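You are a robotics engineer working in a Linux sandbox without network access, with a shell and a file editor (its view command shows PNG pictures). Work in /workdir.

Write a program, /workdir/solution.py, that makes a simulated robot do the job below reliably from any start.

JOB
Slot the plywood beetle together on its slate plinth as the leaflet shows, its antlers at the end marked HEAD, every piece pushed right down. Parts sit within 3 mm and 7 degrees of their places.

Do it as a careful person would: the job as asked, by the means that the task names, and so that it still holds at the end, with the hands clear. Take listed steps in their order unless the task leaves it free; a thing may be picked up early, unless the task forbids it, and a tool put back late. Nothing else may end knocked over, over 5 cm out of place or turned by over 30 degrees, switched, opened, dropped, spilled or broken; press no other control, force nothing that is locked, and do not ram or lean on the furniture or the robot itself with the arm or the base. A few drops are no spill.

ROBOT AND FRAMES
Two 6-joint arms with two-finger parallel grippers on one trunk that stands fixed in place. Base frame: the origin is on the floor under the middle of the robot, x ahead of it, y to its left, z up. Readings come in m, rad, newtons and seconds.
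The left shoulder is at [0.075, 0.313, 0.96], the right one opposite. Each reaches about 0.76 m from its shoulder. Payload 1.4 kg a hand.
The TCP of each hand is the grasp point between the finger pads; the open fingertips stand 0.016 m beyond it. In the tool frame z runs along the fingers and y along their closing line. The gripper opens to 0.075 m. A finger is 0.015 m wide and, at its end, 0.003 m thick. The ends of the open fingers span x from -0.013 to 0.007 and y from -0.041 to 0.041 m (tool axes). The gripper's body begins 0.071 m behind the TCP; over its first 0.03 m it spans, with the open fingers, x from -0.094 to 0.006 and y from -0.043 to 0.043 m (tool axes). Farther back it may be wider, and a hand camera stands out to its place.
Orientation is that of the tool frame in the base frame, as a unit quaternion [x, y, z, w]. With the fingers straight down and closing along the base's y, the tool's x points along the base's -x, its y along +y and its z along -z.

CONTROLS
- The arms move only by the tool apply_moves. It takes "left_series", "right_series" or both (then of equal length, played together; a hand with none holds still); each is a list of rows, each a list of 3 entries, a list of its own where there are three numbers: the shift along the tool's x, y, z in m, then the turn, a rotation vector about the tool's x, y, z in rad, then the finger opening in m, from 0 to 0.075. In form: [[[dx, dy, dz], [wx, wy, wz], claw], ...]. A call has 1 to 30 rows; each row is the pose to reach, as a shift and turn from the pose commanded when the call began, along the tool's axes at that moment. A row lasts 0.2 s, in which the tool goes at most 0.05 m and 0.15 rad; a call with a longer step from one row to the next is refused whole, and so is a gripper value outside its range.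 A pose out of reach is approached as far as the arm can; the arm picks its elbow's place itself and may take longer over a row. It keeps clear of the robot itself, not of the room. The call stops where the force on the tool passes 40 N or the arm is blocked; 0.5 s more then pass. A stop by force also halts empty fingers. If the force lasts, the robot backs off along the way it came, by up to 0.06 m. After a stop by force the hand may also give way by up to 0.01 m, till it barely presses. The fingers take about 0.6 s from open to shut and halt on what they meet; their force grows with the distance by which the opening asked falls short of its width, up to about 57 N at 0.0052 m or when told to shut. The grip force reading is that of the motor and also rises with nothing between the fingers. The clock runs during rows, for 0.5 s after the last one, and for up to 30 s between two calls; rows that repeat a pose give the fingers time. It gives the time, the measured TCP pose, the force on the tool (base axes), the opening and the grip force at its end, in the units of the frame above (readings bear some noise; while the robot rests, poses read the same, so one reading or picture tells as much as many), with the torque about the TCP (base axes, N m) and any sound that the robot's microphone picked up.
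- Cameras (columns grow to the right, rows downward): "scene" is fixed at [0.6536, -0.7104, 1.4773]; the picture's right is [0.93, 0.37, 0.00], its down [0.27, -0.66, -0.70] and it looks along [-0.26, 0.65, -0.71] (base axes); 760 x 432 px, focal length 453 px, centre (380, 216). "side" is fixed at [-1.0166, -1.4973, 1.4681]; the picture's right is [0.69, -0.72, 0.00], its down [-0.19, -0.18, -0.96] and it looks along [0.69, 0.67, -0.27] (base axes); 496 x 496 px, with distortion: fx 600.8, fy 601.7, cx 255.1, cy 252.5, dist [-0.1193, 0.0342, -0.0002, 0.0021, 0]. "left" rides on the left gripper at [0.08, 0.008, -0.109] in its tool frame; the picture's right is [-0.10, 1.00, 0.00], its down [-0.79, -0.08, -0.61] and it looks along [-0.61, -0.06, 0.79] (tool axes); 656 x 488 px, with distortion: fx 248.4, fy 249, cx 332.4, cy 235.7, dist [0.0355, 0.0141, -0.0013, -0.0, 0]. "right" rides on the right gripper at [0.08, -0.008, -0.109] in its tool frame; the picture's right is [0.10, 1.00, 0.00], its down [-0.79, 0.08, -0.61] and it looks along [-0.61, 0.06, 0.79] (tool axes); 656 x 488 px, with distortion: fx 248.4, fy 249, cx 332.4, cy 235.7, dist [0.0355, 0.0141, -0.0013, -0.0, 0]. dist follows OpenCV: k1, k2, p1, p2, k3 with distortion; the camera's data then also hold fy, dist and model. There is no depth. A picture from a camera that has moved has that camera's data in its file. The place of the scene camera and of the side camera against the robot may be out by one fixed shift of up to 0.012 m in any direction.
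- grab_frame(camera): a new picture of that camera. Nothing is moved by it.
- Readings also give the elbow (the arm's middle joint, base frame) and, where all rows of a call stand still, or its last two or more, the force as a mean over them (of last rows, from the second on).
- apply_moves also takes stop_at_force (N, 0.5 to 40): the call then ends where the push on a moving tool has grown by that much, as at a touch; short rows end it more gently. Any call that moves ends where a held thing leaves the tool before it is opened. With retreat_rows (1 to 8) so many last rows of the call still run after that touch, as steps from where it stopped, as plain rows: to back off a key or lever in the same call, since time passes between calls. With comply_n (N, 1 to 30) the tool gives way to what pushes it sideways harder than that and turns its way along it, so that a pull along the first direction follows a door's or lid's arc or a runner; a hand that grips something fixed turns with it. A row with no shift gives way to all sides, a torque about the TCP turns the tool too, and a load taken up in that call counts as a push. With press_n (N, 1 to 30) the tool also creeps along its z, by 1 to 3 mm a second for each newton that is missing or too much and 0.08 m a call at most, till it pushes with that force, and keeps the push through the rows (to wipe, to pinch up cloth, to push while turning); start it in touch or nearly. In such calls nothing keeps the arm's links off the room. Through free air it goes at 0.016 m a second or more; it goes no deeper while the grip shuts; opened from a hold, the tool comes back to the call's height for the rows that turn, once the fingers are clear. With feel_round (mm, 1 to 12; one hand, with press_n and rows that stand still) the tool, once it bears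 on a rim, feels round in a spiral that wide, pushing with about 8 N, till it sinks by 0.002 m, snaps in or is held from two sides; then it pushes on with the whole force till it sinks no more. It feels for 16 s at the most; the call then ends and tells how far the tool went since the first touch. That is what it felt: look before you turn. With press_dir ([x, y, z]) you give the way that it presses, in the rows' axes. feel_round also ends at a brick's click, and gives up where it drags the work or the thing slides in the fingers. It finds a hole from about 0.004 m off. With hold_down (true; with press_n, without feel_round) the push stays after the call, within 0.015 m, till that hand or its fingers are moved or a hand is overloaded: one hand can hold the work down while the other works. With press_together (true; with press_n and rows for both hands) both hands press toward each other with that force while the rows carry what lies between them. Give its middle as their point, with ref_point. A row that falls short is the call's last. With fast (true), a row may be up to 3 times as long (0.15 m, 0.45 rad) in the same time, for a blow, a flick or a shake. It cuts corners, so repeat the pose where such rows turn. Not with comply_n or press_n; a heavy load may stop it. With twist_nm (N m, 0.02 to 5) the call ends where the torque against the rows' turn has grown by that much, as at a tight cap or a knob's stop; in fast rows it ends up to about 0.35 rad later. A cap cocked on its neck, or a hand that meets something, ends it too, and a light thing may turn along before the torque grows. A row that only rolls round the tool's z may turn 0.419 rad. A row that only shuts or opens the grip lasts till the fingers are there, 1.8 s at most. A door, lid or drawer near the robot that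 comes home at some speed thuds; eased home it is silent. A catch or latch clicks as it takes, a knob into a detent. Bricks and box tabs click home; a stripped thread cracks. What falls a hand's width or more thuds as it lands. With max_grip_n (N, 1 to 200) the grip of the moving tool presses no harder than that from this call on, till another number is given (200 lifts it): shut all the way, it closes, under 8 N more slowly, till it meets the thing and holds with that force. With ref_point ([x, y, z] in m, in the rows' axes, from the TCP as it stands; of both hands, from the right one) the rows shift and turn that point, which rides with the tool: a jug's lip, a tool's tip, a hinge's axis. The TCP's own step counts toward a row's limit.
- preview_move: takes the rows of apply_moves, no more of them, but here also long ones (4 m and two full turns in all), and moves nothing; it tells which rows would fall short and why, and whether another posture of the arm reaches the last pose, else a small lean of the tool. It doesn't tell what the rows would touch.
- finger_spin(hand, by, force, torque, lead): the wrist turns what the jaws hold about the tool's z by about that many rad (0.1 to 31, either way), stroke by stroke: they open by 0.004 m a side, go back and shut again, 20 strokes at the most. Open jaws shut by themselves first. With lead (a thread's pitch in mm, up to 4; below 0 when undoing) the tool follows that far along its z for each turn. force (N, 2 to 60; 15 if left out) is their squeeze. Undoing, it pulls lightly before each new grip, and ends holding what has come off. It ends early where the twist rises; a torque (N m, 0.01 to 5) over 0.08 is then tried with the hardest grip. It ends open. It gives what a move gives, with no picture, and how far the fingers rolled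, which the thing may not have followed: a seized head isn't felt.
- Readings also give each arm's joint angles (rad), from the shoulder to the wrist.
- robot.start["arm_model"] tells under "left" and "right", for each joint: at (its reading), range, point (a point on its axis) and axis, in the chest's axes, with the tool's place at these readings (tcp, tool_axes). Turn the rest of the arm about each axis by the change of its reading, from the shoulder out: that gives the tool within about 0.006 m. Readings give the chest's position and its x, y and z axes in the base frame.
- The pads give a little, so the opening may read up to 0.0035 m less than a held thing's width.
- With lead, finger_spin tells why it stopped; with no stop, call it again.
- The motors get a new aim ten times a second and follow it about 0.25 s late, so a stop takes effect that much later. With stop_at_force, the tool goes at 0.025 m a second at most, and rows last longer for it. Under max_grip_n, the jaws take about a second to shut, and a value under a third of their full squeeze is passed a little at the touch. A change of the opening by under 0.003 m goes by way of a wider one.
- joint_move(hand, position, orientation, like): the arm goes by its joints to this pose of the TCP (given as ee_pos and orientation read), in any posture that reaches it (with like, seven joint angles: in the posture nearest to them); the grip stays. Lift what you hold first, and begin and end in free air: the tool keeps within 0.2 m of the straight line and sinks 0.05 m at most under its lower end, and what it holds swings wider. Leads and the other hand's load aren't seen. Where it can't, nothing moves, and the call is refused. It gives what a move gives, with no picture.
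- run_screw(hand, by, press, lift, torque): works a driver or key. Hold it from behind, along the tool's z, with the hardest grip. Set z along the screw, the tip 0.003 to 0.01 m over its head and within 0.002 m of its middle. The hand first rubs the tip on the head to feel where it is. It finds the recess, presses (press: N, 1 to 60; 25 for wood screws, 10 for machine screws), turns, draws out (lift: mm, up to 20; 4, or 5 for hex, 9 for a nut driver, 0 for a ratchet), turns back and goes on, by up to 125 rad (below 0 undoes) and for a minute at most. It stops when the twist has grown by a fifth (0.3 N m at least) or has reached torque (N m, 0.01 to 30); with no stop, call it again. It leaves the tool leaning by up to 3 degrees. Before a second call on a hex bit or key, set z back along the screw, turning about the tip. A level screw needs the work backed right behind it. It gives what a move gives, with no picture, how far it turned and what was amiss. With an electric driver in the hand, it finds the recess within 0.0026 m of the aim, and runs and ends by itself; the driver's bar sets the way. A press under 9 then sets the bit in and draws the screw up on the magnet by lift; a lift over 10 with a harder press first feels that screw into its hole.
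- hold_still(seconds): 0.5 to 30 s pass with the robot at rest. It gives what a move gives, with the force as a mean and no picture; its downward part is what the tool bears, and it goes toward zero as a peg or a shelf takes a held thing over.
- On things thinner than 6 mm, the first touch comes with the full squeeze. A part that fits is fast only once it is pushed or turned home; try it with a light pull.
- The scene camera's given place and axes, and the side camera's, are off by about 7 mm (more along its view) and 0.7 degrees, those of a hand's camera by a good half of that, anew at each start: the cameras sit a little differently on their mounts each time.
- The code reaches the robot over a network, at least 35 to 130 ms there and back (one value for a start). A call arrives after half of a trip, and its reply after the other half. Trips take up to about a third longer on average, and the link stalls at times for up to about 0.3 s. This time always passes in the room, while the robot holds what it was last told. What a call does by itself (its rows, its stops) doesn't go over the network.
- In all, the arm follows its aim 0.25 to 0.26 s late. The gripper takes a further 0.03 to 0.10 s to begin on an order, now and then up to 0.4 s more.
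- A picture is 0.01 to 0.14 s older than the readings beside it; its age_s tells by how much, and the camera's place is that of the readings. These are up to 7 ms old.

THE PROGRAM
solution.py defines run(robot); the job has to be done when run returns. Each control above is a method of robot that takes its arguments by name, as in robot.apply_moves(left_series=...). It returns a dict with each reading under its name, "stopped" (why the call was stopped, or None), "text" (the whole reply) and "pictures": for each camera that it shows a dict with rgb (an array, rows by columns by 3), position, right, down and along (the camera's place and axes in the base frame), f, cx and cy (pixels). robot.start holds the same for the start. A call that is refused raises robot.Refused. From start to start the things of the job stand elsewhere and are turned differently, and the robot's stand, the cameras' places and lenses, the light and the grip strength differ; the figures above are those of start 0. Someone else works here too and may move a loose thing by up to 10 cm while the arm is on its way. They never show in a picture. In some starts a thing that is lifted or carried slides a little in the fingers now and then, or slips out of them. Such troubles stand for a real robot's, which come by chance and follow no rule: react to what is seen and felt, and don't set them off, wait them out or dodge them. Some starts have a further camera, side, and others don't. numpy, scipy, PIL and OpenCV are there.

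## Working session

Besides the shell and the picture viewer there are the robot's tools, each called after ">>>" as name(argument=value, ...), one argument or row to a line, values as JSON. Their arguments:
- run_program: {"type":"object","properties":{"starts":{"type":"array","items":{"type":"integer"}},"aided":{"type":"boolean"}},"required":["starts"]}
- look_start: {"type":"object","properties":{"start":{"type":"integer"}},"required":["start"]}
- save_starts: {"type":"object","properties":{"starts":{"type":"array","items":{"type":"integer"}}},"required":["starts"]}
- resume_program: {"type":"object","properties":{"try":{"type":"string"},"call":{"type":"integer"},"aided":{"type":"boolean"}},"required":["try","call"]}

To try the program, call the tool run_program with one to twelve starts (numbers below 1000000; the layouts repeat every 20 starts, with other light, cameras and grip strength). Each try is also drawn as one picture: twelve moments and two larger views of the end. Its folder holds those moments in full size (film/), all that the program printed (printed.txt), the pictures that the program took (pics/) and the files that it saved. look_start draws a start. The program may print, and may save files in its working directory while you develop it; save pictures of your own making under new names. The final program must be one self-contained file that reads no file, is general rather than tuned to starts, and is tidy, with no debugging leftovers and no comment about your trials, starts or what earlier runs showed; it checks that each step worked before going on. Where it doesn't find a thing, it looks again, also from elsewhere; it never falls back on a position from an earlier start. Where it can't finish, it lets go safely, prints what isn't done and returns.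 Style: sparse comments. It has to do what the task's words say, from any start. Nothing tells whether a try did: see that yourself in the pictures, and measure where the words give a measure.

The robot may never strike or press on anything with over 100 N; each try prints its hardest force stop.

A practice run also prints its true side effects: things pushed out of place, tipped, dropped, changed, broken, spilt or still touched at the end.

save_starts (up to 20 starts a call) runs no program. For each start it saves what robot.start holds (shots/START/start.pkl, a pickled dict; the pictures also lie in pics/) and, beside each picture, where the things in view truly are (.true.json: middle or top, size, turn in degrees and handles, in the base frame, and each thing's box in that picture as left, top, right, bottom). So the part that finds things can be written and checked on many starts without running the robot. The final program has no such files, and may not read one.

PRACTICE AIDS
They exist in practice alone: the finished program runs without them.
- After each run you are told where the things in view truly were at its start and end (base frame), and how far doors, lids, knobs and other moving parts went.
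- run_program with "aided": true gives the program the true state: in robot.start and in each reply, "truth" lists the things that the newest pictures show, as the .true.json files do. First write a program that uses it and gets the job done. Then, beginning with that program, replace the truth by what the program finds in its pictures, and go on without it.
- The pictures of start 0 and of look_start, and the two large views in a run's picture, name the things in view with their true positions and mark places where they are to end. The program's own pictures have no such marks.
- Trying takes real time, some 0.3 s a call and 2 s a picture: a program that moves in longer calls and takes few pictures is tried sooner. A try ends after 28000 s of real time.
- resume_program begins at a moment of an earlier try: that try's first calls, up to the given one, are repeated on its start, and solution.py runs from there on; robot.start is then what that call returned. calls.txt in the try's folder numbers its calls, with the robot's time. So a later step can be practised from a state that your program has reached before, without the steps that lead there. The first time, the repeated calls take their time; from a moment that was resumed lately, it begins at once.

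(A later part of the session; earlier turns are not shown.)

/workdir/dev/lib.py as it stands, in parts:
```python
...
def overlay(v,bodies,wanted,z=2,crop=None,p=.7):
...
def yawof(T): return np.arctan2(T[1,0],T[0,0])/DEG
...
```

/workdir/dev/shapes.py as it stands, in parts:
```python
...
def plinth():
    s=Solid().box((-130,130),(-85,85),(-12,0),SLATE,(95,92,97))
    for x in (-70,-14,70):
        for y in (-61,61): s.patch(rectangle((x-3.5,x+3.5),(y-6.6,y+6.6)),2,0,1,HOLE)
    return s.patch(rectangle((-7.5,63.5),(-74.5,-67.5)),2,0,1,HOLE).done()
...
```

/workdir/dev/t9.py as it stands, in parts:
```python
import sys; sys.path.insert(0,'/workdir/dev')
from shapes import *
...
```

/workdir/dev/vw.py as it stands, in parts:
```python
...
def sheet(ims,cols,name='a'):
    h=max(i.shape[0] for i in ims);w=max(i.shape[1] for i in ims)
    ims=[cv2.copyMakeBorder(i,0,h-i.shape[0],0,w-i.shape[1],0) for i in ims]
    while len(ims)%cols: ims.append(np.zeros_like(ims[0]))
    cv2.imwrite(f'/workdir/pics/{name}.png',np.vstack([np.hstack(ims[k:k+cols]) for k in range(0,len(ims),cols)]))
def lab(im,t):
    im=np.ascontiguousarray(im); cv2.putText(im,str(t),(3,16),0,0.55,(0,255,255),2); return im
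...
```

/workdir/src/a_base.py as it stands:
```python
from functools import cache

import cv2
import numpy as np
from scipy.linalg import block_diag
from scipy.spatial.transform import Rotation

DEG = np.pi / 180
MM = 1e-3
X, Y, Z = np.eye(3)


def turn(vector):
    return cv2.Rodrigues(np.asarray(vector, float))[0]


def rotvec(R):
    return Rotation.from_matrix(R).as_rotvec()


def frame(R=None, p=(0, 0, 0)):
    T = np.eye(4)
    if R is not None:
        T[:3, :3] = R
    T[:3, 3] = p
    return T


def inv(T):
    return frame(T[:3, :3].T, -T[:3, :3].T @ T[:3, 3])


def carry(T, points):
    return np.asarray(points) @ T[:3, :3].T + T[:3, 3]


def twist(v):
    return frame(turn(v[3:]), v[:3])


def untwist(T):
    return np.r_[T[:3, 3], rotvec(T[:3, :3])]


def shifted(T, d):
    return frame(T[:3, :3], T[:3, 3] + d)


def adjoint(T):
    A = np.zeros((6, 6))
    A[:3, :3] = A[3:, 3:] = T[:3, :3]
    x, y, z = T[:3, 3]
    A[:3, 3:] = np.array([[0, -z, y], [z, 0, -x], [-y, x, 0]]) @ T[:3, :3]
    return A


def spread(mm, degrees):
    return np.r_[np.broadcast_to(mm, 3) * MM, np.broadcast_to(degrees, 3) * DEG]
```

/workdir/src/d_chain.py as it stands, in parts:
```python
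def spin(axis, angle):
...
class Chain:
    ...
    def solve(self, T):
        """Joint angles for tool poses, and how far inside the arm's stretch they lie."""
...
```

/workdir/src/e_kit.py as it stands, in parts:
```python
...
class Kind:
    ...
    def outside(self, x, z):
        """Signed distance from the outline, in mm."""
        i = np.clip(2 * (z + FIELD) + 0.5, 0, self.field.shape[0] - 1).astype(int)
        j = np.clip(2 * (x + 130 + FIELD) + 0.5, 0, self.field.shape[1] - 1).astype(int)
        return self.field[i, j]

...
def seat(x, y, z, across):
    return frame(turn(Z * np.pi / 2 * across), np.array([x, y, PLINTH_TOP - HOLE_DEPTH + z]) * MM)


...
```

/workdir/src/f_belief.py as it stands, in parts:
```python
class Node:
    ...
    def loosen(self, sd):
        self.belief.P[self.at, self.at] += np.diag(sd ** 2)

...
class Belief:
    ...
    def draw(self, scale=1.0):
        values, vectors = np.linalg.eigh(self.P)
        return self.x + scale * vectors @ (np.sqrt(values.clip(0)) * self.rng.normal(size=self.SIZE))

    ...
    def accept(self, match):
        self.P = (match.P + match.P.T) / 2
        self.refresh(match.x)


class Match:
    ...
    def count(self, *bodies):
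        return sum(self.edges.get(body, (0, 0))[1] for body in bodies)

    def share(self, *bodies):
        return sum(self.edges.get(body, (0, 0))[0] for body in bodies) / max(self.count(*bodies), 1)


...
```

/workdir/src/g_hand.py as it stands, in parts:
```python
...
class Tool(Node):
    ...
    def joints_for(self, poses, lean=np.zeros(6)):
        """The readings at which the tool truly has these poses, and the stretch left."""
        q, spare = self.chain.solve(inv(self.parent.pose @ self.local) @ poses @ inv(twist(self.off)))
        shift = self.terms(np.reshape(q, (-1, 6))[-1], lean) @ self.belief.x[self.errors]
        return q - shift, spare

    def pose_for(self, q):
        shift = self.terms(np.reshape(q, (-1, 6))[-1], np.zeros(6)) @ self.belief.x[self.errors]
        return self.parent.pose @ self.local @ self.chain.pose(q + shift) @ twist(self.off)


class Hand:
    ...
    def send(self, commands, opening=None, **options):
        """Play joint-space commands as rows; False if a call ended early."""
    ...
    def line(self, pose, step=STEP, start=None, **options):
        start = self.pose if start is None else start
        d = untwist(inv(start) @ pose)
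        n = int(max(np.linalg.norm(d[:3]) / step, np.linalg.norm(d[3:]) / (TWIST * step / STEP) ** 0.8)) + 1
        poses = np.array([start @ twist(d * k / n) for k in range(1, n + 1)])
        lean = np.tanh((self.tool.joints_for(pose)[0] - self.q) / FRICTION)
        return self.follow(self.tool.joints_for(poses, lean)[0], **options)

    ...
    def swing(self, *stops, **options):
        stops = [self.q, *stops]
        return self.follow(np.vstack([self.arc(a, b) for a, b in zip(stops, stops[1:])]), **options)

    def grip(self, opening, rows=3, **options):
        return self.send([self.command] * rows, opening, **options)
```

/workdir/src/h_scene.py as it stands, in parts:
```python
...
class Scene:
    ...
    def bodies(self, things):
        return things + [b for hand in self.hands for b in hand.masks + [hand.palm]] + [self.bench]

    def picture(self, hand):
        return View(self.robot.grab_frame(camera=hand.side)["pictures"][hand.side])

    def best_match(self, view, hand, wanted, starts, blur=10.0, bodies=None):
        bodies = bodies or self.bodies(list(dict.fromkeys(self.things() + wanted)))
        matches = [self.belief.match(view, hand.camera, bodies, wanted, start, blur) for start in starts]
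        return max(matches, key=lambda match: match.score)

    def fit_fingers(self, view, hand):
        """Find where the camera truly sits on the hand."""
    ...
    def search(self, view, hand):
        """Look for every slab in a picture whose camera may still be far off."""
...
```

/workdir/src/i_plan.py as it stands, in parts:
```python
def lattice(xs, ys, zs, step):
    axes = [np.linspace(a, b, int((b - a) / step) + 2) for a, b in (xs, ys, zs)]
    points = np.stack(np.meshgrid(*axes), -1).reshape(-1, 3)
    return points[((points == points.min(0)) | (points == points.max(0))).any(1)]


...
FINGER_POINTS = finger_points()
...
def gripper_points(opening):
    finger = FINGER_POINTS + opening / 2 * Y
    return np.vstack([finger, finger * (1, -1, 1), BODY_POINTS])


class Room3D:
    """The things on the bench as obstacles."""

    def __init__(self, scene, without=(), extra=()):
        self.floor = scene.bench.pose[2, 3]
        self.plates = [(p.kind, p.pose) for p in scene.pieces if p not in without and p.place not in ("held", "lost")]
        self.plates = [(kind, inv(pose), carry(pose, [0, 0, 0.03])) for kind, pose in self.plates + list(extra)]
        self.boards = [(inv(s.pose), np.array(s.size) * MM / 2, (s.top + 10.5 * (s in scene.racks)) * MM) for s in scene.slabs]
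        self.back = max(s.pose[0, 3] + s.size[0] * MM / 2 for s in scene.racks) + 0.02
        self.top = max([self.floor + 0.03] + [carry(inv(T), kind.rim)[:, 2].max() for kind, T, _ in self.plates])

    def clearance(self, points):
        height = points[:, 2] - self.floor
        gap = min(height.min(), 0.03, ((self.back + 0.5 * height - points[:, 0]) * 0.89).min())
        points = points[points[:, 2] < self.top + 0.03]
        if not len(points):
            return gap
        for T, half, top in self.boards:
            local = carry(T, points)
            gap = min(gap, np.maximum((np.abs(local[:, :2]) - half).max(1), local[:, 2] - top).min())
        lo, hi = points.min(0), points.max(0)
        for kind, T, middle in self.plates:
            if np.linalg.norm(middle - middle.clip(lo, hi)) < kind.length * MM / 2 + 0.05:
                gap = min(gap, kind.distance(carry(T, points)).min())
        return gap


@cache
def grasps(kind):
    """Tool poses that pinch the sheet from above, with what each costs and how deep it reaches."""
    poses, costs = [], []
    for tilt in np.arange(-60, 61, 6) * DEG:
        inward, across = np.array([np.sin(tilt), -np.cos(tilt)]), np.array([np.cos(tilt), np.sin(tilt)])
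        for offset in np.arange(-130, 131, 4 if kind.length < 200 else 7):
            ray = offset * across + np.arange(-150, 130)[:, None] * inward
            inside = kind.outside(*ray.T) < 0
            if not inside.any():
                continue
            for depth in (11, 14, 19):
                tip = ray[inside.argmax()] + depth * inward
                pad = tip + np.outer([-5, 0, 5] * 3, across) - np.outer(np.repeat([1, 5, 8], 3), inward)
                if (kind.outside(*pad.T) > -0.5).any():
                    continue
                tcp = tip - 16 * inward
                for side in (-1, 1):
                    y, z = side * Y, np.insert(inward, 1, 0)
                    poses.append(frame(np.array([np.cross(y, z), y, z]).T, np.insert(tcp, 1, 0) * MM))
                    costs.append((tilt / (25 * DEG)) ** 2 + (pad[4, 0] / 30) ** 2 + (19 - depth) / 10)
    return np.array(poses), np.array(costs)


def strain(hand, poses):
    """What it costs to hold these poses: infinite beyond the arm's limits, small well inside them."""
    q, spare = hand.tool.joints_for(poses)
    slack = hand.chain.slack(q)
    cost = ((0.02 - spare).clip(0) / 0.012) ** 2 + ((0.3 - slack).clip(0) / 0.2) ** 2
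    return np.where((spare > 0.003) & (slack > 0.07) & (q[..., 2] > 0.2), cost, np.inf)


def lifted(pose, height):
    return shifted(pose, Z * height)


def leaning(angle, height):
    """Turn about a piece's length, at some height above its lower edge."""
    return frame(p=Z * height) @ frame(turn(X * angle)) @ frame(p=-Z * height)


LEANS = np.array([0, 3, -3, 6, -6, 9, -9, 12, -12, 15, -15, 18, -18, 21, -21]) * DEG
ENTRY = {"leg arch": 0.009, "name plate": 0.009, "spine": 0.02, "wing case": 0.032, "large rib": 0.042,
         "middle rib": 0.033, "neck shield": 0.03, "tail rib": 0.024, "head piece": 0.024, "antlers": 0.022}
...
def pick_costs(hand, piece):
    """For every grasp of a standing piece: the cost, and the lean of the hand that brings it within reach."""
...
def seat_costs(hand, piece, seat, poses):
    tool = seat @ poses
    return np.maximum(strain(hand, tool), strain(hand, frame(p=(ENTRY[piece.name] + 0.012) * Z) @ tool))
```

```bash
cd /workdir; cat > src/j_skill.py <<'EOF'
IN_HAND = spread((0.7, 0.3, 0.7), (0.5, 0.8, 0.5))
SURVEY = [(0.37, 0.2, 1.06, 8, 0), (0.45, 0.24, 1.02, 22, 35), (0.42, 0.16, 1.0, 10, -60)]


class Skills:
    def __init__(self, robot):
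        self.scene = Scene(robot)
        self.robot, self.belief, self.hands = robot, self.scene.belief, self.scene.hands

    def other(self, hand):
        return self.hands[hand is self.hands[0]]

    def look(self, hand):
        scene = self.scene
        view, things = scene.picture(hand), scene.things()
        match = scene.best_match(view, hand, things, [None])
        if match.share(*things) < 0.45:
            again = scene.best_match(view, hand, things, [self.belief.draw(1.5) for _ in range(4)])
            match = max(match, again, key=lambda m: m.score)
        if match.share(*things) > 0.35:
            self.belief.accept(match)
        return view, match

    def survey(self):
        scene = self.scene
        for x, y, z, pitch, yaw in SURVEY:
            for hand in self.hands:
                R = turn(Z * hand.outward * yaw * DEG) @ turn(-Y * pitch * DEG) @ DOWN
                hand.swing(hand.chain.solve(frame(R, (x, hand.outward * y, z)))[0], opening=WIDE, rest=1)
                view = scene.picture(hand)
                scene.fit_fingers(view, hand)
                scene.search(view, hand)
        return all(slab.found for slab in scene.slabs)

    def load_points(self, hand):
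        points = gripper_points(max(hand.opening, 0.006))
        if hand.piece:
            points = np.vstack([points, carry(inv(hand.pose) @ hand.piece.pose, hand.piece.kind.rim)])
        return points

    def raised(self, hand, pose, points, height):
        """Joints for the same pose lifted clear of the bench, drawn in where the arm is too short for that."""
        pose = lifted(pose, max(height - carry(pose, points)[:, 2].min(), 0))
        inward = (hand.chain.root - pose[:3, 3]) * (1, 1, 0)
        poses = np.array([shifted(pose, inward * k) for k in np.arange(0, 0.5, 0.005)])
        q, spare = hand.tool.joints_for(poses)
        return q[np.argmax(spare > 0.007)].clip(*(hand.chain.limits + (0.08, -0.08)).T)

    def travel(self, hand, pose, **options):
        points, room = self.load_points(hand), Room3D(self.scene)
        for margin in (0.02, 0.04, 0.07, 0.11):
            a, b = (self.raised(hand, p, points, room.top + margin) for p in (hand.pose, pose))
            if all(room.clearance(carry(T, points)) > 0.012 for T in hand.tool.pose_for(hand.arc(a, b))):
                break
        return hand.swing(a, b, hand.tool.joints_for(pose)[0], rest=1, **options)

    def park(self, hand):
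        self.travel(hand, frame(DOWN, (0.3, 0.42 * hand.outward, 0.97)))
EOF
cat > solution.py <<'EOF'
import sys; sys.path.insert(0,'/workdir/dev')
from lib import *
def run(robot):
    K=Skills(robot);S=K.scene
    print(K.survey(),[(s.pose[:3,3]*1e3).round(1).tolist()+[round(yawof(s.pose),1)] for s in S.slabs])
    l,h=K.hands;K.park(l)
    p=S.pieces[0];seat=lambda:S.plinth.pose@STEPS[0][1][1]
    G,C=grasps(p.kind);pc,lean=pick_costs(h,p)
    best=min(((C+pc+seat_costs(h,p,seat()@f,G)).min(),k) for k,f in enumerate((np.eye(4),HALF_TURN)));f=(np.eye(4),HALF_TURN)[best[1]]
    G=G[(C+pc+seat_costs(h,p,seat()@f,G)).argmin()];print(G)
    n=[0]
    def look(tag):
        v,m=K.look(h);v.pose=h.camera.pose;n[0]+=1
        cv2.imwrite('o%02d.png'%n[0],lab(overlay(v,S.bodies(S.things()),S.things(),crop=(130,40,530,320)),tag))
        print(tag,'%.2f/%d piece %.2f/%d'%(m.share(*S.things()),m.count(*S.things()),m.share(p),m.count(p)),p.off*1e3,p.sd*1e3)
    K.travel(h,lifted(p.pose@G,.035),opening=PICK_OPENING);look('above')
    h.line(p.pose@G,.012,rest=1);print('err',untwist(inv(p.pose@G)@h.pose)*1e3)
    h.grip(0,4);p.loosen(spread((.5,.7,.2),(2,.2,.5)));look('shut');print(h.width)
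    rel=inv(h.pose)@p.pose;p.place='held';h.piece=p;p.put(h.tool,rel,IN_HAND)
    h.line(lifted(h.pose,.02),.008)
    T=lambda x,y,z:seat()@f@frame(p=[x*MM,y*MM,z*MM+.009])
    go=lambda T,st=.01:h.line(T@inv(p.pose)@h.pose,st,rest=1)
    rep=lambda t:print(t,untwist(inv(T0)@p.pose)*1e3,'F',T0[:3,:3].T@h.force)
    K.travel(h,T(0,12,15)@inv(rel));look('entry')
    go(T(0,12,4));look('hover');T0=T(0,12,0);rep('hover')
    c0=h.command.copy();Tc=h.chain.pose(c0)
    def cmd(x,y,z):
        h.send([h.chain.solve(shifted(Tc,T0[:3,:3]@np.array([x,y,z])*MM))[0]]*2);rep('%d %d %d'%(x,y,z))
    for z in (-3,-6,-9,-12,-16,-20,-25): cmd(0,0,z)
    look('pressed');rep('seen')
    for y in (4,8,12,16,8,0,-4,-8,-12): cmd(0,y,-12)
    look('dragged');rep('seen')
    for y in (-16,-20,-24): cmd(0,y,-12)
    cmd(0,-20,-22);look('in?');T0=T(0,0,0);rep('seen')
    h.grip(.014,3);h.line(lifted(h.pose,.04),.01)
EOF
```

```text
(no output)
```

>>> run_program(
  starts=[23],
)

```text
start 23: the program ran to its end; ended at 83 s after 49 calls; force stops 0; side effects: none; picture: runs/010_start23/film.png
truly, at the start (base frame, m): slate plinth middle [0.405, 0.01, 0.746], turned -100.0 degrees; leg arch middle [0.285, -0.225, 0.774], turned -90.0 degrees; leg arch middle [0.355, -0.225, 0.774], turned -90.0 degrees; leg arch middle [0.425, -0.225, 0.774], turned -90.0 degrees; beetle spine middle [0.5, -0.28, 0.778], turned -90.0 degrees; antlers middle [0.505, 0.37, 0.78], turned -90.0 degrees; head piece middle [0.31, 0.37, 0.765], turned -90.0 degrees; neck shield middle [0.44, 0.37, 0.768], turned -90.0 degrees; middle rib middle [0.285, 0.25, 0.769], turned -90.0 degrees; large rib middle [0.395, 0.25, 0.774], turned -90.0 degrees; large rib middle [0.45, 0.25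, 0.774], turned -90.0 degrees; large rib middle [0.505, 0.25, 0.774], turned -90.0 degrees; middle rib middle [0.34, 0.25, 0.769], turned -90.0 degrees; tail rib middle [0.375, 0.37, 0.765], turned -90.0 degrees; wing case middle [0.355, -0.36, 0.769], turned -90.0 degrees; wing case middle [0.425, -0.36, 0.769], turned -90.0 degrees
truly, at the end (base frame, m): slate plinth middle [0.405, 0.01, 0.746], turned -100.0 degrees; leg arch middle [0.405, -0.002, 0.755], turned -11.0 degrees; leg arch middle [0.355, -0.225, 0.774], turned -90.0 degrees; leg arch middle [0.425, -0.225, 0.774], turned -90.0 degrees; beetle spine middle [0.5, -0.28, 0.778], turned -90.0 degrees; antlers middle [0.505, 0.37, 0.78], turned -90.0 degrees; head piece middle [0.31, 0.37, 0.765], turned -90.0 degrees; neck shield middle [0.44, 0.37, 0.768], turned -90.0 degrees; middle rib middle [0.285, 0.25, 0.769], turned -90.0 degrees; large rib middle [0.395, 0.25, 0.774], turned -90.0 degrees; large rib middle [0.45, 0.25, 0.774], turned -90.0 degrees; large rib middle [0.505, 0.25, 0.774], turned -90.0 degrees; middle rib middle [0.34, 0.25, 0.769], turned -90.0 degrees; tail rib middle [0.375, 0.37, 0.765], turned -90.0 degrees; wing case middle [0.355, -0.36, 0.769], turned -90.0 degrees; wing case middle [0.425, -0.36, 0.769], turned -90.0 degrees
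ve 0.58/1784 piece 0.45/165 [-0.49  0.38  0.02 10.94  0.46 -1.72] [0.25 0.19 0.1  4.   1.68 1.79]
err [-3.26 -1.18 -0.05  7.19 -5.36 -2.83]
shut 0.55/1581 piece 0.39/136 [-0.59 -1.09  0.08 -0.4   1.45  5.29] [0.35 0.31 0.22 4.36 3.56 3.7 ]
0.0055
entry 0.51/1445 piece 0.44/153 [ 0.01  0.22 -0.19  6.88 -4.11  1.94] [ 0.37  0.21  0.67  3.26 10.42  3.97]
hover 0.51/1385 piece 0.40/133 [ 0.1   0.28 -0.29  7.34 -9.32  2.54] [0.28 0.19 0.66 2.69 7.07 3.51]
hover [  1.78  -1.79   8.84   4.78 -10.81   4.89] F [-4.32 -7.39  0.6 ]
0 0 -3 [ 1.74 -1.64  5.75  4.31 -8.51  4.72] F [-2.39 -4.17  0.4 ]
0 0 -6 [  2.76  -0.44   4.04   6.39 -11.82   4.57] F [-0.31 -0.39  1.2 ]
0 0 -9 [  2.64  -0.58   3.16   5.84 -11.3    4.45] F [-0.48 -1.68  4.  ]
0 0 -12 [  2.66  -0.54   3.2    5.88 -11.27   4.36] F [ 0.15 -0.17  3.2 ]
0 0 -16 [  2.87  -0.02   3.18   6.79 -11.96   4.3 ] F [3.37 1.33 5.6 ]
0 0 -20 [  2.92   0.41   3.08   7.11 -12.2    4.24] F [3.22 4.19 6.5 ]
0 0 -25 [ 2.86  0.73  2.58  8.85 -9.78  4.1 ] F [4.55 4.24 7.9 ]
pressed 0.52/1338 piece 0.37/133 [  0.04   0.28  -0.32   6.51 -11.22   3.53] [0.24 0.17 0.65 2.43 5.03 3.28]
seen [  2.92  -1.45   2.85   7.84 -11.71   1.4 ] F [4.55 4.24 7.9 ]
0 4 -12 [ 2.55 -1.78  3.08  0.01 -7.46  1.39] F [ -6.31 -12.28   1.8 ]
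0 8 -12 [ 2.49 -0.56  3.49 -8.44 -4.93 -6.52] F [-2.54 -5.14  3.6 ]
0 12 -12 [  2.63   0.6    3.31 -16.87  -2.24 -10.44] F [ -6.23 -11.43   3.6 ]
0 16 -12 [  3.     1.41   3.74 -23.32   0.86 -12.38] F [-4.73 -8.95  2.3 ]
0 8 -12 [  3.64   1.42   3.47 -11.41  -8.17 -12.77] F [4.28 7.17 5.6 ]
0 0 -12 [  4.63   0.31   3.83  11.87 -12.69 -13.7 ] F [ 6.79 11.27  4.2 ]
0 -4 -12 [  3.84   0.49   3.71  22.93 -11.99 -12.2 ] F [4.78 6.06 4.5 ]
0 -8 -12 [  3.94   0.05   3.54  34.39 -14.48 -17.22] F [5.12 6.36 4.5 ]
0 -12 -12 [  4.12  -0.59   3.58  45.14 -15.28 -19.47] F [4.32 6.25 2.7 ]
dragged 0.52/1341 piece 0.41/155 [  0.02   0.32  -0.42   6.25 -10.98   4.09] [0.22 0.16 0.63 2.24 4.27 3.12]
seen [  2.98   0.08   3.04  44.45 -15.13 -14.99] F [4.32 6.25 2.7 ]
0 -16 -12 [  3.02  -1.01   3.22  55.   -17.49 -17.61] F [4.22 7.36 4.3 ]
0 -20 -12 [  2.98  -2.     3.42  64.94 -15.88 -20.16] F [4.12 6.61 4.6 ]
0 -24 -12 [  2.46  -2.66   3.3   73.26 -16.56 -21.79] F [3.94 8.42 3.2 ]
0 -20 -22 [  2.37  -2.61   2.35  72.78 -16.21 -23.33] F [-2.55 -2.45  4.7 ]
in? 0.52/1326 piece 0.42/156 [ -0.02   0.33  -0.51   6.04 -10.4    4.46] [0.21 0.15 0.61 2.12 3.89 3.01]
seen [  1.63  12.57   3.32  77.05 -15.7  -16.98] F [-2.54 -2.46  4.7 ]
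```

```bash
cd /workdir/runs/010_start23; head -8 printed.txt; python3 -c "
import sys;sys.path.insert(0,'/workdir/dev')
from vw import *
sheet([cv2.imread('o%02d.png'%i) for i in (2,4,6,7)],2)"
```

```text
True [[385.4, -291.9, 748.2, np.float64(-2.4)], [406.5, 286.6, 748.2, np.float64(-2.0)], [407.4, -0.5, 748.2, np.float64(-102.5)]]
[[-1.    0.    0.   -0.01]
 [ 0.    1.    0.    0.  ]
 [ 0.    0.   -1.    0.05]
 [ 0.    0.    0.    1.  ]]
above 0.58/1784 piece 0.45/165 [-0.49  0.38  0.02 10.94  0.46 -1.72] [0.25 0.19 0.1  4.   1.68 1.79]
err [-3.26 -1.18 -0.05  7.19 -5.36 -2.83]
shut 0.55/1581 piece 0.39/136 [-0.59 -1.09  0.08 -0.4   1.45  5.29] [0.35 0.31 0.22 4.36 3.56 3.7 ]
```

View /workdir/pics/a.png

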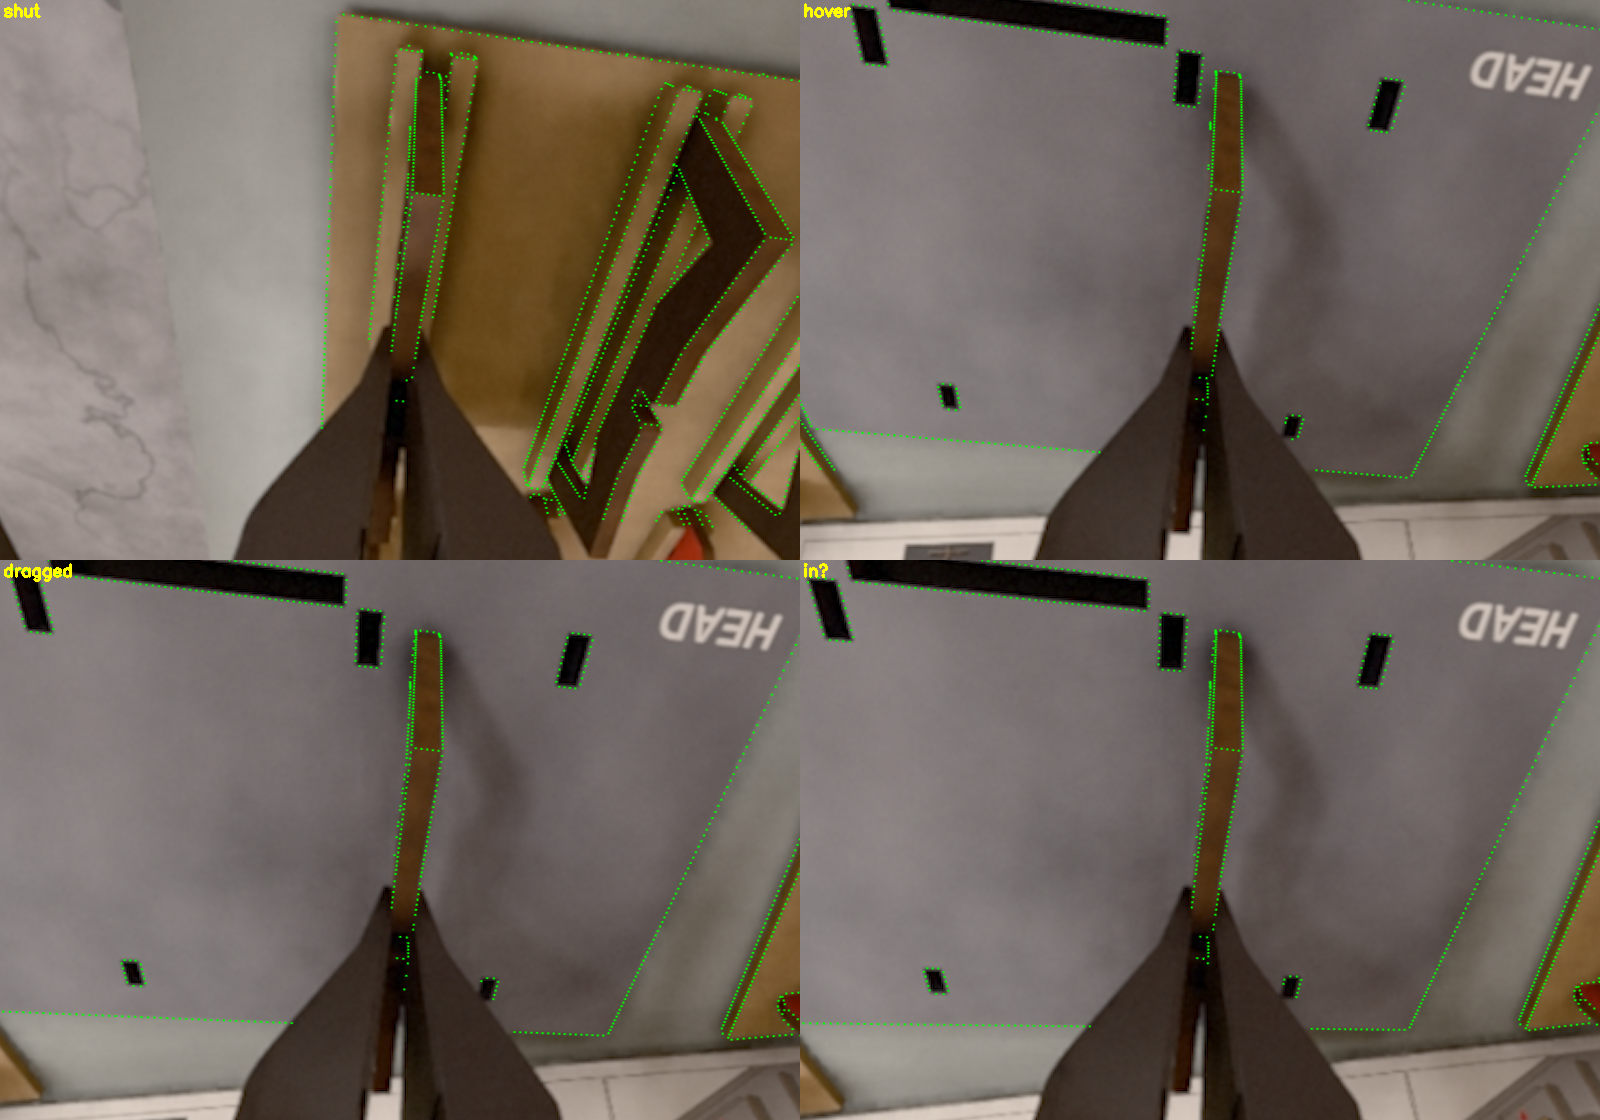

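```bash
cd /workdir; python3 - <<'EOF'
s=open('/workdir/src/i_plan.py').read()
s=s[:s.index('@cache')]
s=s.replace('class Room3D','class Obstacles')
s+='''@cache
def grasps(kind):
    """Tool poses that pinch the sheet from above, their costs, and how far the sheet reaches up the fingers."""
    poses, costs, overlaps = [], [], []
    for tilt in np.arange(-60, 61, 6) * DEG:
        inward, across = np.array([np.sin(tilt), -np.cos(tilt)]), np.array([np.cos(tilt), np.sin(tilt)])
        for offset in np.arange(-130, 131, 4 if kind.length < 200 else 7):
            ray = offset * across + np.arange(-150, 130)[:, None] * inward
            inside = kind.outside(*ray.T) < 0
            for depth in (11, 14, 19) if inside.any() else ():
                tip = ray[inside.argmax()] + depth * inward
                pad = tip + np.outer([-5, 0, 5] * 3, across) - np.outer(np.repeat([1, 5, 8], 3), inward)
                if (kind.outside(*pad.T) > -0.5).any():
                    continue
                for side in (-1, 1):
                    y, z = side * Y, np.insert(inward, 1, 0)
                    poses.append(frame(np.array([np.cross(y, z), y, z]).T, np.insert(tip - 16 * inward, 1, 0) * MM))
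                    costs.append((tilt / (25 * DEG)) ** 2 + (pad[4, 0] / 30) ** 2 + (19 - depth) / 8)
                    covered = kind.outside(*carry(poses[-1], FINGER_POINTS)[:, ::2].T / MM) < 0
                    overlaps.append(TIP - FINGER_POINTS[covered, 2].min(initial=TIP))
    return np.array(poses), np.array(costs), np.array(overlaps)


def strain(hand, poses):
    """What it costs to hold these poses: infinite beyond the arm's limits, small well inside them."""
    q, spare = hand.tool.joints_for(poses)
    slack = hand.chain.slack(q)
    cost = ((0.02 - spare).clip(0) / 0.012) ** 2 + ((0.3 - slack).clip(0) / 0.2) ** 2
    return np.where((spare > 0.003) & (slack > 0.07) & (q[..., 2] > 0.2), cost, np.inf)


def lifted(pose, height):
    return frame(p=Z * height) @ pose


def leaned(poses, lean):
    """Grasps of a piece that tips over by its play in the groove; the hand leans on by the rest."""
    play = np.clip(lean, -PLAY, PLAY)
    tipped = frame(p=0.004 * Z) @ spin(0, play) @ frame(p=-0.004 * Z) @ poses
    out = spin(0, lean - play) @ tipped
    pads = (0, 0, TIP / 2, 1)
    out[..., 3] += tipped @ pads - out @ pads
    return out


def raised(hand, pose, points, height):
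    """Joints for the same pose lifted clear of the bench, drawn in where the arm is too short for that."""
    pose = lifted(pose, max(height - carry(pose, points)[:, 2].min(), 0))
    inward = (hand.chain.root - pose[:3, 3]) * (1, 1, 0)
    q, spare = hand.tool.joints_for(np.array([shifted(pose, inward * k) for k in np.arange(0, 0.5, 0.005)]))
    return q[np.argmax(spare > 0.007)].clip(*(hand.chain.limits + (0.08, -0.08)).T)


def rise_clearance(hand, pose, points, room):
    path = np.linspace(hand.tool.joints_for(pose)[0], raised(hand, pose, points, room.top + 0.02), 6)[:-1]
    return min(room.clearance(carry(T, points)) for T in hand.tool.pose_for(path))


def way_out(hand, tool, kind, pose, opening, room):
    """Where the open fingers go, within the sheet's plane, to be free of it; None if there is no way."""
    points, best = gripper_points(opening), (np.inf, None)
    fingers = carry(inv(pose) @ tool, FINGER_POINTS)[:, ::2] / MM
    for angle in np.array([0, 25, -25, 50, -50]) * DEG:
        way = np.array([np.sin(angle), np.cos(angle)])
        travel = next((s for s in range(16, 90, 4) if kind.outside(*(fingers + s * way).T).min() > 9), None)
        if travel is None:
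            continue
        path = np.array([shifted(tool, pose[:3, ::2][:, :2] @ way * travel * MM * k) for k in (0.33, 0.66, 1)])
        cost = strain(hand, path).max() + travel / 20 + abs(angle)
        if cost < best[0] and min(room.clearance(carry(T, points)) for T in path) > 0.002:
            if rise_clearance(hand, path[-1], points, room.including(kind, pose)) > 0.002:
                best = cost, path[-1]
    return best[1]


def pick_costs(hand, piece):
    """For every grasp of a standing piece: the cost, and the lean of the hand that brings it within reach."""
    poses, _, overlaps = grasps(piece.kind)
    costs = []
    for lean in LEANS:
        tool = piece.pose @ leaned(poses, lean)
        skew = overlaps * max(abs(lean) - PLAY, 0)
        costs.append(np.maximum(strain(hand, tool), strain(hand, lifted(tool, LIFT))) + (lean / (5 * DEG)) ** 2 + (skew / 0.003) ** 2)
    return np.min(costs, 0), LEANS[np.argmin(costs, 0)]


def seat_costs(hand, piece, seat, poses):
    tool = seat @ poses
    return np.maximum(strain(hand, tool), strain(hand, lifted(tool, ENTRY[piece.name] + HOVER)))


def can_pick(hand, piece, grasp, lean, room):
    tool = piece.pose @ leaned(grasp, lean)
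    load = np.vstack([gripper_points(0.006), carry(inv(grasp), piece.kind.rim)])
    return (room.clearance(carry(tool, gripper_points(PICK_OPENING))) > 0.003
            and rise_clearance(hand, lifted(tool, LIFT), load, room) > 0.001
            and way_out(hand, tool, piece.kind, piece.pose, PICK_OPENING, room) is not None)


def can_seat(hand, piece, grasp, seat, room):
    tool, entry = seat @ grasp, lifted(seat @ grasp, ENTRY[piece.name] + HOVER)
    load = np.vstack([gripper_points(0.006), carry(inv(grasp), piece.kind.rim)])
    return (room.clearance(carry(tool, gripper_points(LEAVE_OPENING))) > 0.002
            and room.clearance(carry((tool + entry) / 2, gripper_points(0.006))) > 0.003
            and rise_clearance(hand, entry, load, room) > 0.001
            and way_out(hand, tool, piece.kind, seat, LEAVE_OPENING, room) is not None)


def turns(kind):
    return [np.eye(4), spin(2, np.pi)][:1 + kind.symmetric]


Route = namedtuple("Route", "cost hand grasp lean seat")


def direct_route(scene, piece, seat):
    """The cheapest way for one hand to take a standing piece and set it into its seat."""
    poses, base, _ = grasps(piece.kind)
    room, routes = Obstacles(scene, [piece]), []
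    for hand in scene.hands:
        picking, leans = pick_costs(hand, piece)
        for flip in turns(piece.kind):
            costs = base + picking + seat_costs(hand, piece, scene.plinth.pose @ seat @ flip, poses)
            routes += [Route(costs[i], hand, poses[i], leans[i], seat @ flip) for i in np.flatnonzero(np.isfinite(costs))]
    for route in sorted(routes, key=lambda r: r.cost)[:600]:
        if (can_seat(route.hand, piece, route.grasp, scene.plinth.pose @ route.seat, room)
                and can_pick(route.hand, piece, route.grasp, route.lean, room)):
            return route
    return None
'''
s=s.replace('''def lattice(''','''TIP, LIFT, HOVER, PLAY = 0.016, 0.016, 0.01, 7 * DEG
PICK_OPENING, LEAVE_OPENING = 0.03, 0.018
LEANS = np.array([0, 3, -3, 6, -6, 9, -9, 12, -12, 15, -15, 18, -18, 21, -21]) * DEG
# How far above its seat a piece first meets what carries it.
ENTRY = {"leg arch": 0.009, "name plate": 0.009, "spine": 0.02, "wing case": 0.032, "large rib": 0.042,
         "middle rib": 0.033, "neck shield": 0.03, "tail rib": 0.024, "head piece": 0.024, "antlers": 0.022}


def lattice(''',1)
s=s.replace('''    def __init__(self, scene, without=(), extra=()):
        self.floor = scene.bench.pose[2, 3]
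        self.plates = [(p.kind, p.pose) for p in scene.pieces if p not in without and p.place not in ("held", "lost")]
        self.plates = [(kind, inv(pose), carry(pose, [0, 0, 0.03])) for kind, pose in self.plates + list(extra)]
''','''    def __init__(self, scene, without=()):
        self.floor = scene.bench.pose[2, 3]
        self.top, self.plates = self.floor + 0.03, []
        for piece in scene.pieces:
            if piece not in without and piece.place not in ("held", "lost"):
                self.add(piece.kind, piece.pose)
''')
s=s.replace('''        self.top = max([self.floor + 0.03] + [carry(inv(T), kind.rim)[:, 2].max() for kind, T, _ in self.plates])
''','''
    def add(self, kind, pose):
        self.plates = self.plates + [(kind, inv(pose), carry(pose, [0, 0, 0.03]))]
        self.top = max(self.top, carry(pose, kind.rim)[:, 2].max())

    def including(self, kind, pose):
        room = copy(self)
        room.add(kind, pose)
        return room
''')
open('/workdir/src/i_plan.py','w').write(s)
s=open('/workdir/src/a_base.py').read()
s=s.replace("from functools import cache\n","from collections import namedtuple\nfrom copy import copy\nfrom functools import cache\nfrom itertools import permutations\n")
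open('/workdir/src/a_base.py','w').write(s)
EOF
cat > src/j_skill.py <<'EOF'
IN_HAND = spread((0.7, 0.3, 0.7), (0.5, 0.8, 0.5))
SLIDE = spread((1.5, 0, 2.5), (0, 1.5, 0))
JOSTLED = spread((0.5, 0.5, 0.3), (1.2, 0.6, 0.8))
SURVEY = [(0.37, 0.2, 1.06, 8, 0), (0.45, 0.24, 1.02, 22, 35), (0.42, 0.16, 1.0, 10, -60)]
CARRIERS = {"leg arch": None, "name plate": None, "spine": "leg arch", "wing case": "large rib"}


def note(*words):
    pass


class Skills:
    def __init__(self, robot):
        self.scene = Scene(robot)
        self.robot, self.belief, self.hands = robot, self.scene.belief, self.scene.hands

    def other(self, hand):
        return self.hands[hand is self.hands[0]]

    def look(self, hand, tag=""):
        scene = self.scene
        view, things = scene.picture(hand), scene.things()
        match = scene.best_match(view, hand, things, [None])
        if match.share(*things) < 0.45:
            again = scene.best_match(view, hand, things, [self.belief.draw(1.5) for _ in range(4)])
            match = max(match, again, key=lambda m: m.score)
        if match.share(*things) > 0.35:
            self.belief.accept(match)
        note("look", self, hand, view, match, tag)
        return match

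    def survey(self):
        scene = self.scene
        for x, y, z, pitch, yaw in SURVEY:
            for hand in self.hands:
                R = turn(Z * hand.outward * yaw * DEG) @ turn(-Y * pitch * DEG) @ DOWN
                hand.swing(hand.chain.solve(frame(R, (x, hand.outward * y, z)))[0], opening=WIDE, rest=1)
                view = scene.picture(hand)
                scene.fit_fingers(view, hand)
                scene.search(view, hand)
        return all(slab.found for slab in scene.slabs)

    def load_points(self, hand):
        points = gripper_points(max(hand.opening, 0.006))
        if hand.piece:
            points = np.vstack([points, carry(inv(hand.pose) @ hand.piece.pose, hand.piece.kind.rim)])
        return points

    def travel(self, hand, pose, **options):
        points, room = self.load_points(hand), Obstacles(self.scene)
        for margin in (0.02, 0.04, 0.07, 0.11):
            a, b = (raised(hand, p, points, room.top + margin) for p in (hand.pose, pose))
            if all(room.clearance(carry(T, points)) > 0.012 for T in hand.tool.pose_for(hand.arc(a, b))):
                break
        return hand.swing(a, b, hand.tool.joints_for(pose)[0], rest=1, **options)

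    def park(self, hand):
        pose = frame(DOWN, (0.27, 0.42 * hand.outward, 0.97))
        if np.linalg.norm(hand.pose[:3, 3] - pose[:3, 3]) > 0.03:
            self.travel(hand, pose)

    def pick(self, piece, route):
        hand, scene = route.hand, self.scene
        self.park(self.other(hand))
        room = Obstacles(scene, [piece])
        self.travel(hand, way_out(hand, piece.pose @ leaned(route.grasp, route.lean), piece.kind, piece.pose, PICK_OPENING, room),
                    opening=PICK_OPENING)
        self.look(hand, "above " + piece.name)
        goal = piece.pose @ leaned(route.grasp, route.lean)
        hand.line(goal, 0.01, rest=1)
        for _ in range(3):
            miss = untwist(inv(goal) @ hand.pose)
            note("grasp miss", miss / MM)
            if np.abs(miss[:3]).max() < 0.0017:
                break
            hand.line(goal, rest=1)
        skewed = abs(route.lean) > PLAY
        hand.grip(0, 6, max_grip_n=7 if skewed else 200)
        piece.loosen(spread((0.5, 1, 0.3), (2 + abs(route.lean) / DEG, 0.2, 0.7)))
        piece.off[3] += np.clip(route.lean, -PLAY, PLAY)
        self.look(hand, "shut")
        self.take_up(hand, piece)
        hand.line(lifted(hand.pose, LIFT + 0.003), 0.006)
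        if skewed:
            hand.grip(0, 3, max_grip_n=200)
        note("width", hand.width)
        return hand.width > 0.004

    def take_up(self, hand, piece):
        """From now on the piece rides with the hand, flat between the pads."""
        held = inv(hand.pose) @ piece.pose
        normal = held[:3, 1] * np.sign(held[1, 1])
        pads = frame(p=Z * TIP / 2)
        held = pads @ frame(turn(np.cross(normal, Y))) @ inv(pads) @ held
        held[1, 3] = 0
        piece.place, hand.piece = "held", piece
        piece.put(hand.tool, held, IN_HAND)

    def target(self, piece, seat):
        """The seat, shifted along with the slots of the pieces that carry it."""
        plinth, shifts = self.scene.plinth, []
        for other in self.scene.on(plinth)[1:]:
            if other.name == CARRIERS.get(piece.name, "spine"):
                along = seat[:3, 0]
                crossing = seat[:3, 3] + along * ((other.local[:3, 3] - seat[:3, 3]) @ along) + Z * ENTRY[piece.name] * 0.7
                shifts.append(carry(other.pose @ inv(other.local), crossing) - carry(plinth.pose, crossing))
        return shifted(plinth.pose @ seat, np.mean(shifts, 0) if shifts else 0)

    def bring(self, hand, pose, step=0.004, **options):
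        return hand.line(pose @ inv(hand.piece.pose) @ hand.pose, step, **options)

    def insert(self, hand, seat):
        piece = hand.piece
        entry = ENTRY[piece.name]
        goal = lambda x=0.0, y=0.0, z=0.0, lean=0.0: self.target(piece, seat) @ twist([x, y, z, lean, 0, 0])
        miss = lambda: untwist(inv(goal()) @ piece.pose)
        self.travel(hand, goal(z=entry + HOVER) @ inv(piece.pose) @ hand.pose)
        piece.loosen(SLIDE)
        self.look(hand, "entry")
        flat = CARRIERS.get(piece.name, "spine") is None
        for attempt in range(6):
            lean, back = (-6 * DEG, -0.002) if flat else (0, 0)
            self.bring(hand, goal(y=back, z=entry + 0.004, lean=lean), rest=1)
            self.look(hand, "hover")
            for _ in range(4):
                note("hover", miss() / MM)
                if np.abs(miss()[:2] - (0, back)).max() < 0.0009:
                    break
                self.bring(hand, goal(y=back, z=entry + 0.004, lean=lean), rest=1)
            if flat:
                self.bring(hand, goal(y=back, z=entry - 0.008, lean=lean), 0.003, rest=1)
                note("touch", miss() / MM, hand.force)
                for drag in (0.008, 0.016, 0.024, 0.032):
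                    if miss()[2] < entry - 0.004:
                        break
                    self.bring(hand, goal(y=drag, z=entry - 0.009, lean=lean / 2), 0.01, rest=1)
                    note("drag", miss() / MM, hand.force)
            stalls = 0
            while stalls < 3:
                before = miss()
                nudge = -np.sign(before[:2]) * (np.abs(before[:2]) > 0.0003) * 0.005 * stalls
                self.bring(hand, goal(*nudge, z=before[2] - 0.012 - 0.006 * stalls), 0.004, rest=1)
                note("down", stalls, miss() / MM, hand.force)
                stalls = stalls + 1 if before[2] - miss()[2] < 0.0015 else 0
                if stalls and miss()[2] < 0.0045:
                    break
            self.look(hand, "down")
            note("seen", miss() / MM)
            if miss()[2] < 0.0055:
                self.bring(hand, goal(z=miss()[2] - 0.035), 0.01, rest=1)
                note("pressed", miss() / MM, hand.force)
                return True
            self.bring(hand, goal(*miss()[:2], z=miss()[2]), rest=1)
            self.jostle()
        return False

    def jostle(self):
        self.scene.plinth.loosen(spread((0.5, 0.5, 0), (0, 0, 0.2)))
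        for piece in self.scene.on(self.scene.plinth)[1:]:
            piece.loosen(JOSTLED)

    def release(self, hand, seat):
        piece, scene = hand.piece, self.scene
        hand.send([hand.q + hand.bias] * 2)
        note("relaxed", untwist(inv(scene.plinth.pose @ seat) @ piece.pose) / MM)
        hand.grip(LEAVE_OPENING, 3)
        room = Obstacles(scene)
        self.jostle()
        piece.place, hand.piece = "seated", None
        piece.put(scene.plinth, seat, spread((1, 0.7, 1.5), (2, 1, 1.5)))
        away = way_out(hand, hand.pose, piece.kind, piece.pose, LEAVE_OPENING, room)
        hand.line(lifted(hand.pose, 0.025) if away is None else away, 0.008, rest=1)
        self.look(hand, "left")
        note("seated", piece.name, piece.off / MM, piece.sd / MM)
EOF
cat >> dev/lib.py <<'EOF'
COUNT=[0];LOGF=[None];T0=time.time()
def note(*w):
    if LOGF[0] is None: LOGF[0]=open('log.txt','w')
    if w[0]=='look':
        _,K,h,v,m,tag=w;S=K.scene;COUNT[0]+=1;v.pose=h.camera.pose;th=S.things()
        cv2.imwrite('o%03d.jpg'%COUNT[0],lab(overlay(v,S.bodies(th),th,z=1.5,crop=(80,0,580,320)),'%d %s'%(COUNT[0],tag)))
        low=['%s %.2f/%d'%(b.name,m.share(b),m.count(b)) for b in th if m.count(b)>40 and m.share(b)<.35]
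        w=('LOOK',COUNT[0],h.side[0],tag,'%.2f/%d'%(m.share(*th),m.count(*th)))+(('held %.2f/%d'%(m.share(h.piece),m.count(h.piece)),h.piece.off/MM) if h.piece else ())+tuple(low)
    with np.printoptions(precision=1): print('%4d'%(time.time()-T0),*w,file=LOGF[0],flush=True)
EOF
cat > solution.py <<'EOF'
import sys; sys.path.insert(0,'/workdir/dev')
from lib import *
def run(robot):
    K=Skills(robot);S=K.scene
    K.survey()
    for step in STEPS:
        for name,seat in step:
            routes=[(direct_route(S,p,seat),p) for p in S.pieces if p.name==name and p.place=='rack']
            r,p=min([x for x in routes if x[0]],key=lambda x:x[0].cost)
            note('=====',name,r.hand.side,'cost %.1f lean %.0f tilt %.0f'%(r.cost,r.lean/DEG,np.arcsin(r.grasp[0,2])/DEG),r.grasp[:3,3]/MM)
            if not K.pick(p,r): print('pick failed',name);return
            if not K.insert(r.hand,r.seat): print('insert failed',name);return
            K.release(r.hand,r.seat)
    for h in K.hands: K.park(h)
EOF
```

```text
(no output)
```

>>> run_program(
  starts=[23],
)

```text
start 23: the program ran to its end; ended at 191 s after 120 calls; force stops 0; side effects: beetle legs0 is still touched; picture: runs/011_start23/film.png
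truly, at the start (base frame, m): slate plinth middle [0.405, 0.01, 0.746], turned -100.0 degrees; leg arch middle [0.285, -0.225, 0.774], turned -90.0 degrees; leg arch middle [0.355, -0.225, 0.774], turned -90.0 degrees; leg arch middle [0.425, -0.225, 0.774], turned -90.0 degrees; beetle spine middle [0.5, -0.28, 0.778], turned -90.0 degrees; antlers middle [0.505, 0.37, 0.78], turned -90.0 degrees; head piece middle [0.31, 0.37, 0.765], turned -90.0 degrees; neck shield middle [0.44, 0.37, 0.768], turned -90.0 degrees; middle rib middle [0.285, 0.25, 0.769], turned -90.0 degrees; large rib middle [0.395, 0.25, 0.774], turned -90.0 degrees; large rib middle [0.45, 0.25, 0.774], turned -90.0 degrees; large rib middle [0.505, 0.25, 0.774], turned -90.0 degrees; middle rib middle [0.34, 0.25, 0.769], turned -90.0 degrees; tail rib middle [0.375, 0.37, 0.765], turned -90.0 degrees; wing case middle [0.355, -0.36, 0.769], turned -90.0 degrees; wing case middle [0.425, -0.36, 0.769], turned -90.0 degrees
truly, at the end (base frame, m): slate plinth middle [0.405, 0.01, 0.746], turned -100.0 degrees; leg arch middle [0.426, 0.067, 0.782], turned 170.0 degrees; leg arch middle [0.355, -0.225, 0.774], turned -90.0 degrees; leg arch middle [0.425, -0.225, 0.774], turned -90.0 degrees; beetle spine middle [0.5, -0.28, 0.778], turned -90.0 degrees; antlers middle [0.505, 0.37, 0.78], turned -90.0 degrees; head piece middle [0.31, 0.37, 0.765], turned -90.0 degrees; neck shield middle [0.44, 0.37, 0.768], turned -90.0 degrees; middle rib middle [0.285, 0.25, 0.769], turned -90.0 degrees; large rib middle [0.395, 0.25, 0.774], turned -90.0 degrees; large rib middle [0.45, 0.25, 0.774], turned -90.0 degrees; large rib middle [0.505, 0.25, 0.774], turned -90.0 degrees; middle rib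 middle [0.34, 0.25, 0.769], turned -90.0 degrees; tail rib middle [0.375, 0.37, 0.765], turned -90.0 degrees; wing case middle [0.355, -0.36, 0.769], turned -90.0 degrees; wing case middle [0.425, -0.36, 0.769], turned -90.0 degrees
insert failed leg arch
```

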